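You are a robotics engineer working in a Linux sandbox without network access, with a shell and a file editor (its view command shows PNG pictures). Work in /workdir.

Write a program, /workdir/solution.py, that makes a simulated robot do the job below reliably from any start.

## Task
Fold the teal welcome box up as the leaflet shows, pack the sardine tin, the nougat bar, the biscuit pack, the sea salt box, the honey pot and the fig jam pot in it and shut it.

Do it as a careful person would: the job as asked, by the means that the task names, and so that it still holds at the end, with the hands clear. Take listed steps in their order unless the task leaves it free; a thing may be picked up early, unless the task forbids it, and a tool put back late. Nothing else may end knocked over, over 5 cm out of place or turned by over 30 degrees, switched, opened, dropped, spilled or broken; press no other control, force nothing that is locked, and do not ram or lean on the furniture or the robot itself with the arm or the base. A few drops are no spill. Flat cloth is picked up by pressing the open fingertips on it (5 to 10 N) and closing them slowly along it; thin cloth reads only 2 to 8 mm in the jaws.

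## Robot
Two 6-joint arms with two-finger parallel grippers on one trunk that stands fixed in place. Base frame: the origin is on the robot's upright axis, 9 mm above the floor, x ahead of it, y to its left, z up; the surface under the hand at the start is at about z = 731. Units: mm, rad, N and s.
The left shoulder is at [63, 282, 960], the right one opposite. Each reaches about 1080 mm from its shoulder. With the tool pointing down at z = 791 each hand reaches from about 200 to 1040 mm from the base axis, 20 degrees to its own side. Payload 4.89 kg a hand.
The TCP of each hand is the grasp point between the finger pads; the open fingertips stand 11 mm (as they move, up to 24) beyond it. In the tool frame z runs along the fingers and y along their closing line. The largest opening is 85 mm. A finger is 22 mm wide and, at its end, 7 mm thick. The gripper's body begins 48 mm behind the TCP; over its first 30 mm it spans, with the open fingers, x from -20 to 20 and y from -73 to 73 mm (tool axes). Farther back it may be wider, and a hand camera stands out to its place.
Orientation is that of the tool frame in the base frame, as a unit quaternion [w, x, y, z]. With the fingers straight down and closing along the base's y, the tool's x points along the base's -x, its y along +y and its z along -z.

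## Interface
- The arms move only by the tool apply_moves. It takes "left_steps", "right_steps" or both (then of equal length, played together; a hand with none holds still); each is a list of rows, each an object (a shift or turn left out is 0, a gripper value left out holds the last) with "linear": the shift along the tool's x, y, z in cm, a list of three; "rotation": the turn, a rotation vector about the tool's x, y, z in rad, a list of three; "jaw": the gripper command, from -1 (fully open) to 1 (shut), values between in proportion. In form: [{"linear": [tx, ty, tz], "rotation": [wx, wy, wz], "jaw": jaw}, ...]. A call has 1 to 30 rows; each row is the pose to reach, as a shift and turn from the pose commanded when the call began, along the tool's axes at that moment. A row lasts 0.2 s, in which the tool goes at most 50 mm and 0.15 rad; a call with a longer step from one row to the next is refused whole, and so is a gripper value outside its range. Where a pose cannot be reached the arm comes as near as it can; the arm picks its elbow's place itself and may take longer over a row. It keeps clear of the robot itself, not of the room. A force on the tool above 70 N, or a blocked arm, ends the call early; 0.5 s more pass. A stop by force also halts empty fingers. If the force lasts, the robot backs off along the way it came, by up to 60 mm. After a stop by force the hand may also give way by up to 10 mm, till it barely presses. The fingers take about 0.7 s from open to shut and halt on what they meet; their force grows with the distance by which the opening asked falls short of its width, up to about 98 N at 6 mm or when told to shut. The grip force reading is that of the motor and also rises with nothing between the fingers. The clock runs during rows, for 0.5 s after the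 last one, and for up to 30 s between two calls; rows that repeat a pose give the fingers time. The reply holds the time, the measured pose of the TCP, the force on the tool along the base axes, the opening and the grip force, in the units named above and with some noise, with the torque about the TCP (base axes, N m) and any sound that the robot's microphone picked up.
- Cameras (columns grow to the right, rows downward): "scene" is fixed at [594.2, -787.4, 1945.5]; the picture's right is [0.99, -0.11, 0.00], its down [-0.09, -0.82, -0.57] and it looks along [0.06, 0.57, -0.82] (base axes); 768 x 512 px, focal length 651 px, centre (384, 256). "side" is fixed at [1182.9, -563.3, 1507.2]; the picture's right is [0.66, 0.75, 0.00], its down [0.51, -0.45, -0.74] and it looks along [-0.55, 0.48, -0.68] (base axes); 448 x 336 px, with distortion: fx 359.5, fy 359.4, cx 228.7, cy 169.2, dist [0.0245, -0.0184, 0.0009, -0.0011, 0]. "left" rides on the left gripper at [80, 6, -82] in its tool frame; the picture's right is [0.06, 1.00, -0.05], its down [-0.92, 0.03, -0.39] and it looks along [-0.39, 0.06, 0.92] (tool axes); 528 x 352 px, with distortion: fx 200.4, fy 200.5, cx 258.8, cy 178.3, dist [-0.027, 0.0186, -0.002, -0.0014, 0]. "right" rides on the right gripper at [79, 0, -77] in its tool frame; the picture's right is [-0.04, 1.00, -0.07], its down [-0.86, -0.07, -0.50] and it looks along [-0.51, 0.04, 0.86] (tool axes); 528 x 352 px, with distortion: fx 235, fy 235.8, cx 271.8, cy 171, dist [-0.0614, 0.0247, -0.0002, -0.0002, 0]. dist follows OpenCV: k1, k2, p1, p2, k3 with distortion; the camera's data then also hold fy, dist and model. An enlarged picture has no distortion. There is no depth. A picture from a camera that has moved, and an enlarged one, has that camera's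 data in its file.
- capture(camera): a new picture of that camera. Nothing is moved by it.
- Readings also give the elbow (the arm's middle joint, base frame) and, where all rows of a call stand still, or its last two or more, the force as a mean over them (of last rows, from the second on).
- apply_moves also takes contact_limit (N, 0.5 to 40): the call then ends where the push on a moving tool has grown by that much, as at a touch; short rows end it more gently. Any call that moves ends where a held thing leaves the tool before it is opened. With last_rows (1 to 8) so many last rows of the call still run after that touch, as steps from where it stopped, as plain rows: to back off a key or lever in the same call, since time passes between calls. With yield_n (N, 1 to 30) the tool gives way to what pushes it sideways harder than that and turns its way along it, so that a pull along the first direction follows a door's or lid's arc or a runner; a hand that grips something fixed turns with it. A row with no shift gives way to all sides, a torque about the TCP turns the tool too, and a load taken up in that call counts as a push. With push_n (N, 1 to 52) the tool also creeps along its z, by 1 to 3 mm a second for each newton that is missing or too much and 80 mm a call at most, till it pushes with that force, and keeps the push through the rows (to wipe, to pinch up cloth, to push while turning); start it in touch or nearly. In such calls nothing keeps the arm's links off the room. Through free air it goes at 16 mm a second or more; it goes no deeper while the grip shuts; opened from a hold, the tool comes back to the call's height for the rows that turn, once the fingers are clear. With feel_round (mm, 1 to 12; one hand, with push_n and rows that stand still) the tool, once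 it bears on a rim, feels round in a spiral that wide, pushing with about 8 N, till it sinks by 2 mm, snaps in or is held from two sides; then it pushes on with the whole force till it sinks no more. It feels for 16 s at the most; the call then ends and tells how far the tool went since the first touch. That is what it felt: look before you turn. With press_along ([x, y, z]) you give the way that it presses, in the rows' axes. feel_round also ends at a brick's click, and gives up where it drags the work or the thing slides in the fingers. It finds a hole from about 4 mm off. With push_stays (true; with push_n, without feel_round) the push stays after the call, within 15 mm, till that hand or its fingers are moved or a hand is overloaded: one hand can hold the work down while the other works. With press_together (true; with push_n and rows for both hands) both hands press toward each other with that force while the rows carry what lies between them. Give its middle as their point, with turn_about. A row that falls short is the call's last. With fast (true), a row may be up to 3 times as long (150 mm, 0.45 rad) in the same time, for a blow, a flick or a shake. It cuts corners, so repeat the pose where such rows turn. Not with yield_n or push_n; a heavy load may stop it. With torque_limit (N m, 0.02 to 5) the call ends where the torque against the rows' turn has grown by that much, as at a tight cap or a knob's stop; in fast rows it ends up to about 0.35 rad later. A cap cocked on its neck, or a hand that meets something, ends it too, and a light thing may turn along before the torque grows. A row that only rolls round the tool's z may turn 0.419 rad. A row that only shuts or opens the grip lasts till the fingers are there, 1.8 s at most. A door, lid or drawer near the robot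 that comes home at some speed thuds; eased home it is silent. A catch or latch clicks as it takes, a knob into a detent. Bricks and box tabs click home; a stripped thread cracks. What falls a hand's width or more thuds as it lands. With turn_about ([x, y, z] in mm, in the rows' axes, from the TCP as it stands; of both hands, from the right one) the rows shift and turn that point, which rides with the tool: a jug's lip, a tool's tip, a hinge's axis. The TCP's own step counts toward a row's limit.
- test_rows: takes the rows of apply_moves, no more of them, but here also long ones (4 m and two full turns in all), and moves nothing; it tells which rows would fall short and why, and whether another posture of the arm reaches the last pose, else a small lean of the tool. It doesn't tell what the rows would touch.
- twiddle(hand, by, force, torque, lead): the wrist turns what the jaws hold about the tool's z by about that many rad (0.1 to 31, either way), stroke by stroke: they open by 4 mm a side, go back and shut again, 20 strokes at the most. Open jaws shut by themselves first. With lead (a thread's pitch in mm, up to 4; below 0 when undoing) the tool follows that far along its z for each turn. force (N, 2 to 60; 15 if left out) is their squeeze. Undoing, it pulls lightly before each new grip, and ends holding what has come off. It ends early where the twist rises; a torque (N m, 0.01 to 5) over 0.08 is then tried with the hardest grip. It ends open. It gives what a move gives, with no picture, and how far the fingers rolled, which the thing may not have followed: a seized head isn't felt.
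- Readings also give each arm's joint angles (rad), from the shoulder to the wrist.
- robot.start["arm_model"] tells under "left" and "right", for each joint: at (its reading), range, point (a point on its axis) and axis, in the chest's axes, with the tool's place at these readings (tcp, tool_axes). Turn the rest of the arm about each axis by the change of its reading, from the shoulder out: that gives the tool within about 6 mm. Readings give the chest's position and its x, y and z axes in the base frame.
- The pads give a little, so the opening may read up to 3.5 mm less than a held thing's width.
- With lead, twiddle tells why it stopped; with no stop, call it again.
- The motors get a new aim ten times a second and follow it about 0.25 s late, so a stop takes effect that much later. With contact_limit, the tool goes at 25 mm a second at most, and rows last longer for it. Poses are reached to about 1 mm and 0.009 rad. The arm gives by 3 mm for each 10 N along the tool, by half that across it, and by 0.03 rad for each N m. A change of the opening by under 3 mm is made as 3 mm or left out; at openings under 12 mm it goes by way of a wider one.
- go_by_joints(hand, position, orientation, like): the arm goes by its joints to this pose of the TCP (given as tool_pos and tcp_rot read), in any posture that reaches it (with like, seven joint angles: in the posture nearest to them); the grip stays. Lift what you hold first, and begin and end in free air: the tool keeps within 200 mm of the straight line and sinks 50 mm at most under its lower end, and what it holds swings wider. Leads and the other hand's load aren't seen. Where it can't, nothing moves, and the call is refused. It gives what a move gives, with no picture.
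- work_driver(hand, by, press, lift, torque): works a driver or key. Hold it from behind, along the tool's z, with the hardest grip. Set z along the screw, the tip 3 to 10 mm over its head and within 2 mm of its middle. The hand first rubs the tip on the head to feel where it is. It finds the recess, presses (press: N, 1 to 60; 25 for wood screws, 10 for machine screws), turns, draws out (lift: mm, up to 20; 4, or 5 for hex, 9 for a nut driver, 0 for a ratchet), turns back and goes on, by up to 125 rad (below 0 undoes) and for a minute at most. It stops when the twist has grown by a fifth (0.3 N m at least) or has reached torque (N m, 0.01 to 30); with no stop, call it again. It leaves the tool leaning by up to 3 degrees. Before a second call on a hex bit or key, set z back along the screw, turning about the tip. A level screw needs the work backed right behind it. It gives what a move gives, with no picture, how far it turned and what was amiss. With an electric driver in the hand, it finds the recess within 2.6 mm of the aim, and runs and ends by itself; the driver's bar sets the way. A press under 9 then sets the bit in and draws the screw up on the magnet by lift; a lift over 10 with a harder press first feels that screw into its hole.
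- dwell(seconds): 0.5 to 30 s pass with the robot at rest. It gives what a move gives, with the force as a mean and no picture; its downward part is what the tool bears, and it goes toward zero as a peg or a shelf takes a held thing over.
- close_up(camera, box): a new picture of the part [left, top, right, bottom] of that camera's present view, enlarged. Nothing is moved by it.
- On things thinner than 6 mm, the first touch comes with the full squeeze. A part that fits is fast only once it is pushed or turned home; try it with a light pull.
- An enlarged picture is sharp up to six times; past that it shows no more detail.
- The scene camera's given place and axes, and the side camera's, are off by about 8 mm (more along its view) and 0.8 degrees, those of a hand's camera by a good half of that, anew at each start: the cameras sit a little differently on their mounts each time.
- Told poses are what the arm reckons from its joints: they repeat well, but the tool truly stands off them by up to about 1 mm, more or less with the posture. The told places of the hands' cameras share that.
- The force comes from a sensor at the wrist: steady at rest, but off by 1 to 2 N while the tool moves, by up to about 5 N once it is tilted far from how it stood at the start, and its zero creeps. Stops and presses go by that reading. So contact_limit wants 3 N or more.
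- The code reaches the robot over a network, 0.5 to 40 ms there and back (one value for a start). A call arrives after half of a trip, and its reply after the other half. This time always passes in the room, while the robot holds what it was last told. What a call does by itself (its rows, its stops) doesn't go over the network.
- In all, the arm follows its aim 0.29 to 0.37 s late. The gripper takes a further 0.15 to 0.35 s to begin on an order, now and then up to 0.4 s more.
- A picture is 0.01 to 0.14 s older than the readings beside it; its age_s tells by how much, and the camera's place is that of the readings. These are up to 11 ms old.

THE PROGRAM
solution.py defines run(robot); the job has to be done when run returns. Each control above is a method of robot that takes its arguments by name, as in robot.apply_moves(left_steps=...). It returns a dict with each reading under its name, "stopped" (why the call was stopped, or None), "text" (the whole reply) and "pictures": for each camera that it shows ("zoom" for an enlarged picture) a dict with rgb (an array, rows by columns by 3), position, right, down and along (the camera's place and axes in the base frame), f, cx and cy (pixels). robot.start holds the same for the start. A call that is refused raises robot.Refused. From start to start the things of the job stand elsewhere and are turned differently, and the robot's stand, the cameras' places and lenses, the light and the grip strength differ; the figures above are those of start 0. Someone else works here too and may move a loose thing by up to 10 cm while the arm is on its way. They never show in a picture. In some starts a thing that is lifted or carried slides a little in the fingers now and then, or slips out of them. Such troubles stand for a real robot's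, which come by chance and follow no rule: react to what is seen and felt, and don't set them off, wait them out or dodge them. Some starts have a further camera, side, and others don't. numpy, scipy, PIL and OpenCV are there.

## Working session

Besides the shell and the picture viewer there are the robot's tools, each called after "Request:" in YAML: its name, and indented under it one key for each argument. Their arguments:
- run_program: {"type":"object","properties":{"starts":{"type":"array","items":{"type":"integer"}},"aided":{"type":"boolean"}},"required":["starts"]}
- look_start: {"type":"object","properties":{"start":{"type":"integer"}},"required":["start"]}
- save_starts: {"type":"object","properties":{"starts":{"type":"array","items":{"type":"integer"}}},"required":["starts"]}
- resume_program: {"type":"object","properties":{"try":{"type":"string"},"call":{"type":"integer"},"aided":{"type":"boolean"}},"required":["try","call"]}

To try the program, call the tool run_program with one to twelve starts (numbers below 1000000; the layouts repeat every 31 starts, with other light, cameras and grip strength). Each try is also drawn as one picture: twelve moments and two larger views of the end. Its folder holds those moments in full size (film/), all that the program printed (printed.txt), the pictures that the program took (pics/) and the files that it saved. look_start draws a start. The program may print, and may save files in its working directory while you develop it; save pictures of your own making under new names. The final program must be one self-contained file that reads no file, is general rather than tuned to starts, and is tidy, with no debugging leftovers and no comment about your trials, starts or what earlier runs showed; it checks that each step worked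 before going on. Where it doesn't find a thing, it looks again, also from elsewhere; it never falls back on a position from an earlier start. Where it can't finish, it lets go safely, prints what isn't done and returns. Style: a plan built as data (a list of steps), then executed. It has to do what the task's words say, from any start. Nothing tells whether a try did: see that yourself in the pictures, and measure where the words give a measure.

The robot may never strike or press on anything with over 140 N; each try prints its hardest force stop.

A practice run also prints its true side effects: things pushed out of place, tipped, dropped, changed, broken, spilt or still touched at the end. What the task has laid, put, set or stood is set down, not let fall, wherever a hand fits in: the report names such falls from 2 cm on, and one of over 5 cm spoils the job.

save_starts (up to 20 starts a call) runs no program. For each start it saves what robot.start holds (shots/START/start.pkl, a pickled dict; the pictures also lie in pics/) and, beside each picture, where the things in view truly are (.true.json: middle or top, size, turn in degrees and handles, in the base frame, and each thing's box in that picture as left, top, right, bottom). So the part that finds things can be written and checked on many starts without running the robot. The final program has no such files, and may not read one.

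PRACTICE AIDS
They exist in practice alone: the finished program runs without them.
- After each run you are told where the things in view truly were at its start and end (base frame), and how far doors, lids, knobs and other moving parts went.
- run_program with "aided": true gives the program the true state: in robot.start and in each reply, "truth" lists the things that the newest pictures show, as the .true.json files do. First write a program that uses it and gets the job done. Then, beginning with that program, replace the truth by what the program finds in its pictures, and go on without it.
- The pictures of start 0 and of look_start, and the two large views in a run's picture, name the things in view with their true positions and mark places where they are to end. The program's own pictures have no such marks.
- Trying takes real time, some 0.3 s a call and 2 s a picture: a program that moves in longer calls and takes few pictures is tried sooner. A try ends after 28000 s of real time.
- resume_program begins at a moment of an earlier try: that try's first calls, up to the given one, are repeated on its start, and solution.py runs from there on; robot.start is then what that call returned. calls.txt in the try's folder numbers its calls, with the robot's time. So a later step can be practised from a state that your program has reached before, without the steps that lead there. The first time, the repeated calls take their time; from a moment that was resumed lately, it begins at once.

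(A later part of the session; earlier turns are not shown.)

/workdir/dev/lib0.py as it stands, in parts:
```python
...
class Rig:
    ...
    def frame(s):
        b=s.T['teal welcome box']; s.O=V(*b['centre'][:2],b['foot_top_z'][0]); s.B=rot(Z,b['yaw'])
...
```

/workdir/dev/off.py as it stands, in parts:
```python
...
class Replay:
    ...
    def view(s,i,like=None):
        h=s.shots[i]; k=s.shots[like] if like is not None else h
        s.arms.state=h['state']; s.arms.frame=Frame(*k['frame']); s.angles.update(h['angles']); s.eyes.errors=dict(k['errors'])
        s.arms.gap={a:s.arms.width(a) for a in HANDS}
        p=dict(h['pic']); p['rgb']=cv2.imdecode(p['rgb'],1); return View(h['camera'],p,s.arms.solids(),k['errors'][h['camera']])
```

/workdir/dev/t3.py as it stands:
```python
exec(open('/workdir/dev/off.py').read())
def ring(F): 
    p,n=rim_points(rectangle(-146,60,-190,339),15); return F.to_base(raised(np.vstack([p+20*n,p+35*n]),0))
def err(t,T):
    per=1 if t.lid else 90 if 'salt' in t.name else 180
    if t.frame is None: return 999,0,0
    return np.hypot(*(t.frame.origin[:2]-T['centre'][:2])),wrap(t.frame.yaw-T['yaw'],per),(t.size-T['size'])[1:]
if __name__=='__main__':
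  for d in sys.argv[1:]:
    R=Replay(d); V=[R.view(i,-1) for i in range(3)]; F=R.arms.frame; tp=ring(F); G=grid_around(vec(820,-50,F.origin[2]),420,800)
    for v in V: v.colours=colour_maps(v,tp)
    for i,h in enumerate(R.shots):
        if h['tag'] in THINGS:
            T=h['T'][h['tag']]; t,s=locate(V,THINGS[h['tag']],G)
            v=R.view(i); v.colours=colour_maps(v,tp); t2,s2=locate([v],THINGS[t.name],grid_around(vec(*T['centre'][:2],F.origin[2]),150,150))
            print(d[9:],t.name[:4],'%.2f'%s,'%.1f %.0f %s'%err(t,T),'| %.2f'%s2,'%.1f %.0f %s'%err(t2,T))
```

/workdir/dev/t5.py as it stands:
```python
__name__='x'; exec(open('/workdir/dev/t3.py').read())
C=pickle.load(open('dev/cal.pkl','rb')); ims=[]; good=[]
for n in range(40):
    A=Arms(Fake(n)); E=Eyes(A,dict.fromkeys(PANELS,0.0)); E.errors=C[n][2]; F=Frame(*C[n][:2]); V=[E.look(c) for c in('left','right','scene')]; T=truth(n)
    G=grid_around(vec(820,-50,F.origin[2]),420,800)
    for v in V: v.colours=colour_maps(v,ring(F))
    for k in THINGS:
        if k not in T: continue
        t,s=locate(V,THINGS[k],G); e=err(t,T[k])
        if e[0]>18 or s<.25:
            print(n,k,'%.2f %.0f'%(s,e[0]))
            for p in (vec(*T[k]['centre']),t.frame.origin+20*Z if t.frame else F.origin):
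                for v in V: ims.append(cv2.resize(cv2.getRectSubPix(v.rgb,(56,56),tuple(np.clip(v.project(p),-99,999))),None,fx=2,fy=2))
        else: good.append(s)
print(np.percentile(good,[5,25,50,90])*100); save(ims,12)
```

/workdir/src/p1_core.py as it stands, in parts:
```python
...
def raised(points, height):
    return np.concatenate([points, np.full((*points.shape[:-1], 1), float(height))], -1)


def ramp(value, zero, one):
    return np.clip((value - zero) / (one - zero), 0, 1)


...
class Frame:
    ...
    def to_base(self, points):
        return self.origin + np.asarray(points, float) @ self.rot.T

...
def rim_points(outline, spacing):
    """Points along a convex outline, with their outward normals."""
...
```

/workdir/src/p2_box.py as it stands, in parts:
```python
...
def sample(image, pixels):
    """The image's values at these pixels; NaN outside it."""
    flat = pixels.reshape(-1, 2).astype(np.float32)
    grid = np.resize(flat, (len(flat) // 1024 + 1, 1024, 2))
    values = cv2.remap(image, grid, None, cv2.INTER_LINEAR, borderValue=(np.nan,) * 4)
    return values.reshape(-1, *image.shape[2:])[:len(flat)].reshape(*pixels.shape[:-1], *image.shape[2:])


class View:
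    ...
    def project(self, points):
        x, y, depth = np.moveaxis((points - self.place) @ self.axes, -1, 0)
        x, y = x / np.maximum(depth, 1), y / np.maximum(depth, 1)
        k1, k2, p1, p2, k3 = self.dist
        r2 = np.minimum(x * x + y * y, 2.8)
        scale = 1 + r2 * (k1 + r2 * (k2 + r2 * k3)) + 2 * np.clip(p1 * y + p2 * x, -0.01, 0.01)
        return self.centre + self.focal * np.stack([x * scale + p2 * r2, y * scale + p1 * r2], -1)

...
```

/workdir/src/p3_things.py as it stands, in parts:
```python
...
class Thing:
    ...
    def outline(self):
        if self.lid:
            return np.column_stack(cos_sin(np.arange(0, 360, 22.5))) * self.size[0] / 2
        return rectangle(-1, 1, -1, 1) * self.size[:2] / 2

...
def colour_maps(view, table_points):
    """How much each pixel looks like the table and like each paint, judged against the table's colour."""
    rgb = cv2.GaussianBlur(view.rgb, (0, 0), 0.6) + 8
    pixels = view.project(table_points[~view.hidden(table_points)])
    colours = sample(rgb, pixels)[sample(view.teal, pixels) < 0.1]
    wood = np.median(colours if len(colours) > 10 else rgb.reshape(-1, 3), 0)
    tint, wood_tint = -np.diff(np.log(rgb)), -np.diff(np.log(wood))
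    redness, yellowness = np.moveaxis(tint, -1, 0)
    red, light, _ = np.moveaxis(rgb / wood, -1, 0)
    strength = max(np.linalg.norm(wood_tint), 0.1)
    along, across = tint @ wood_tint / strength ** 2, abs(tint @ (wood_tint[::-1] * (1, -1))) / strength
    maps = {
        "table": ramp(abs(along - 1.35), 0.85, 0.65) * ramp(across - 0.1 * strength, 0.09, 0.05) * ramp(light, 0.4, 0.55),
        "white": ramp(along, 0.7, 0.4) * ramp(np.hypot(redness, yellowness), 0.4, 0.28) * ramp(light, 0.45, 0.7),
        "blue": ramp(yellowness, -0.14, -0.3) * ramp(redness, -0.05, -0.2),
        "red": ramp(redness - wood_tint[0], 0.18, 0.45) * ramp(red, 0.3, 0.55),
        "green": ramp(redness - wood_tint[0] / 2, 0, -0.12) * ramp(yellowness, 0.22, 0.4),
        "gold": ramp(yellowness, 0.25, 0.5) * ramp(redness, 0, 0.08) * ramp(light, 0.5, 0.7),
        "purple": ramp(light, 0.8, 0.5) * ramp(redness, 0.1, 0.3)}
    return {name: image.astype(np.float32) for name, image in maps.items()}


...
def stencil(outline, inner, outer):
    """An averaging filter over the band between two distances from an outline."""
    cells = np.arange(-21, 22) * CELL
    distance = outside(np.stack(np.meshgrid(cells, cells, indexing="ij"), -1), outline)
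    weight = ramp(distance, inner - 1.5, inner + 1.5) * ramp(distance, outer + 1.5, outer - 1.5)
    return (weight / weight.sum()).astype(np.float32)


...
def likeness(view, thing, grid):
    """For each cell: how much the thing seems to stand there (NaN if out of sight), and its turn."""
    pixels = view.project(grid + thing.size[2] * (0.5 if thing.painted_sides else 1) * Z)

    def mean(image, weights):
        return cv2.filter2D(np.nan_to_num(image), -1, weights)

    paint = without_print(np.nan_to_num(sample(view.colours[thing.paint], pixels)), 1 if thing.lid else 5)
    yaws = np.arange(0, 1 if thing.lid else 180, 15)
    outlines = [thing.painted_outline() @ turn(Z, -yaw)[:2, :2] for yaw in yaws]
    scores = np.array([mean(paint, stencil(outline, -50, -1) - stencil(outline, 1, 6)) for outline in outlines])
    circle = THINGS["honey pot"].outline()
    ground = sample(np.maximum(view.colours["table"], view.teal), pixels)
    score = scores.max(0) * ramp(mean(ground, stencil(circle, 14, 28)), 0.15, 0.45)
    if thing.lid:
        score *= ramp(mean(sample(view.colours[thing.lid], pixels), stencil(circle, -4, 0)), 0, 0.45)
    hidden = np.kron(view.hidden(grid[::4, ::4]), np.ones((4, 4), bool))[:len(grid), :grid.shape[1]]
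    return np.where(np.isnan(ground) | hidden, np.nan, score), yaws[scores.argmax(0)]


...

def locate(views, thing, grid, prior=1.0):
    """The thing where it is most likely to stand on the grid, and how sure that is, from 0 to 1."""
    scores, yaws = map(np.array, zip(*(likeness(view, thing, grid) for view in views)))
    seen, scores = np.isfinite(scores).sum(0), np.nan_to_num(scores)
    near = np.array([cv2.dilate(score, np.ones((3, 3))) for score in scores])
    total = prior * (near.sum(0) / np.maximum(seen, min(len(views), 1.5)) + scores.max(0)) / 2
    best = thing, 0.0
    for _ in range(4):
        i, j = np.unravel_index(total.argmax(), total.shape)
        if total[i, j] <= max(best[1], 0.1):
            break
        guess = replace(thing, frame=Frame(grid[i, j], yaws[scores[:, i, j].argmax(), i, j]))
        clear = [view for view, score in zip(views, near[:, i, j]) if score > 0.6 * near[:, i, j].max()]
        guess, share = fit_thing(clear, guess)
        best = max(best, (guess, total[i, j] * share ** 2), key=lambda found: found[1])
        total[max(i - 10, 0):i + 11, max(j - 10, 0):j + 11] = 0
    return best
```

View /workdir/pics/a.png

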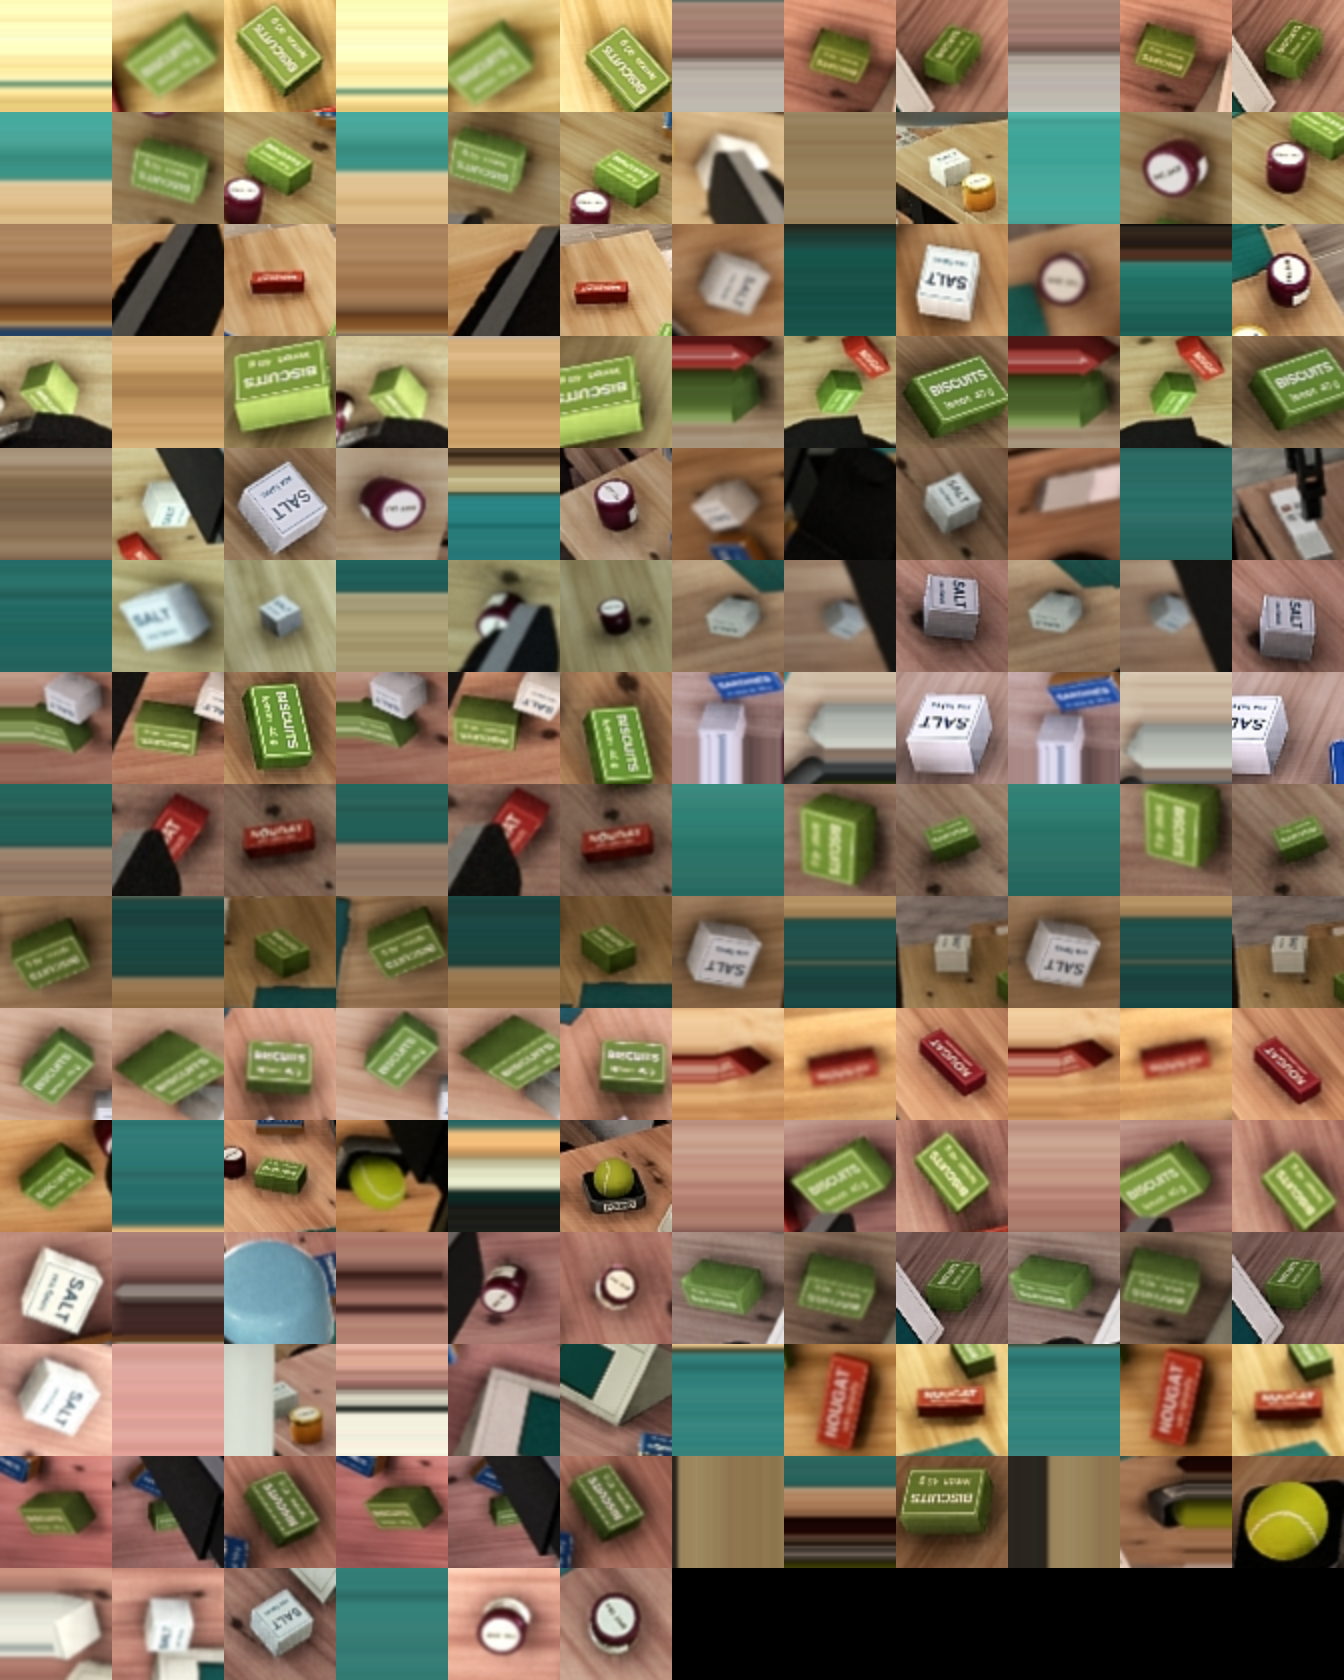

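```bash
cd /workdir && python3 - <<'E'
s=open('src/p3_things.py').read()
s=s.replace('''    scores = np.array([mean(paint, stencil(outline, -50, -1) - stencil(outline, 1, 6)) for outline in outlines])
''','''    band = (9, 18) if thing.painted_sides else (1, 6)
    paint = cv2.GaussianBlur(paint, (0, 0), 1.5) if thing.painted_sides else paint
    scores = np.array([mean(paint, stencil(outline, -50, -1) - stencil(outline, *band)) for outline in outlines])
''').replace('stencil(circle, 14, 28)), 0.15, 0.45)','stencil(circle, 30, 48)), 0.1, 0.3)').replace('np.arange(-21, 22)','np.arange(-24, 25)')
s=s.replace('''def locate(''','''def stands_free(view, thing):
    """The share of the thing's surroundings that shows the table or the box."""
    body = thing.frame.to_base(np.vstack([raised(thing.outline(), z) for z in (0, thing.size[2])]))
    pixels, normals = rim_points(cv2.convexHull(view.project(body).astype(np.float32))[:, 0], 2)
    margin = 1.5 + 5 * view.focal[0] / np.linalg.norm(thing.frame.origin - view.place)
    return np.nan_to_num(sample(view.colours["ground"], pixels + margin * normals)).mean()


def locate(''').replace('''        best = max(best, (guess, total[i, j] * share ** 2), key''','''        free = ramp(np.mean([stands_free(view, guess) for view in clear]), 0.1, 0.6)
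        best = max(best, (guess, total[i, j] * share ** 2 * free), key''')
s=s.replace('np.maximum(view.colours["table"], view.teal)','view.colours["ground"]')
s=s.replace('''        "white":''','''        "ground": np.maximum(view.teal, ramp(along, 0.45, 0.7) * ramp(across, 0.3, 0.2) * ramp(light, 0.25, 0.4)),
        "white":''')
s=s.replace('''ramp(np.hypot(redness, yellowness), 0.4, 0.28) * ramp(light, 0.45, 0.7)''','''ramp(np.hypot(redness, yellowness), 0.4, 0.28) * ramp(light, 0.35, 0.6)''')
open('src/p3_things.py','w').write(s)
E
python3 dev/t3.py 042_start{1,3,8,11} | awk '{print $1,$2,$3,$4}' | tr '\n' ';'; echo; python3 dev/t3.py 042_start{1,3,8,11} | cut -d'|' -f2 | awk '{print $1,$2}'| tr '\n' ';'; echo; python3 dev/t5.py
```

```text
1 sard 0.81 0.5;1 sea 0.51 0.7;1 fig 0.88 1.4;1 noug 0.88 1.5;1 bisc 0.14 634.1;1 hone 0.87 0.2;3 sard 0.77 1.8;3 hone 0.88 1.0;3 fig 0.86 1.4;3 noug 0.61 1.2;3 bisc 0.69 1.1;3 sea 0.68 0.9;8 sard 0.72 3.5;8 bisc 0.73 2.3;8 hone 0.93 1.3;8 noug 0.79 0.9;8 sea 0.63 2.7;8 fig 0.83 0.7;11 bisc 0.89 1.4;11 hone 0.80 1.0;11 fig 0.81 2.7;11 sard 0.87 1.1;11 noug 0.86 0.3;11 sea 0.87 1.4;
0.80 1.2;0.91 1.1;0.95 0.6;0.90 0.8;0.94 0.9;0.80 0.3;0.62 0.6;0.88 0.4;0.94 0.9;0.92 0.8;0.91 1.1;0.93 0.8;0.62 0.4;0.91 1.4;0.96 0.5;0.90 0.7;0.90 0.7;0.96 0.4;0.88 1.0;0.94 1.0;0.88 1.6;0.82 0.9;0.88 0.8;0.93 1.4;
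7 biscuit pack 0.19 9
22 biscuit pack 0.19 3
[50.5 68.8 77.9 90.5]
```

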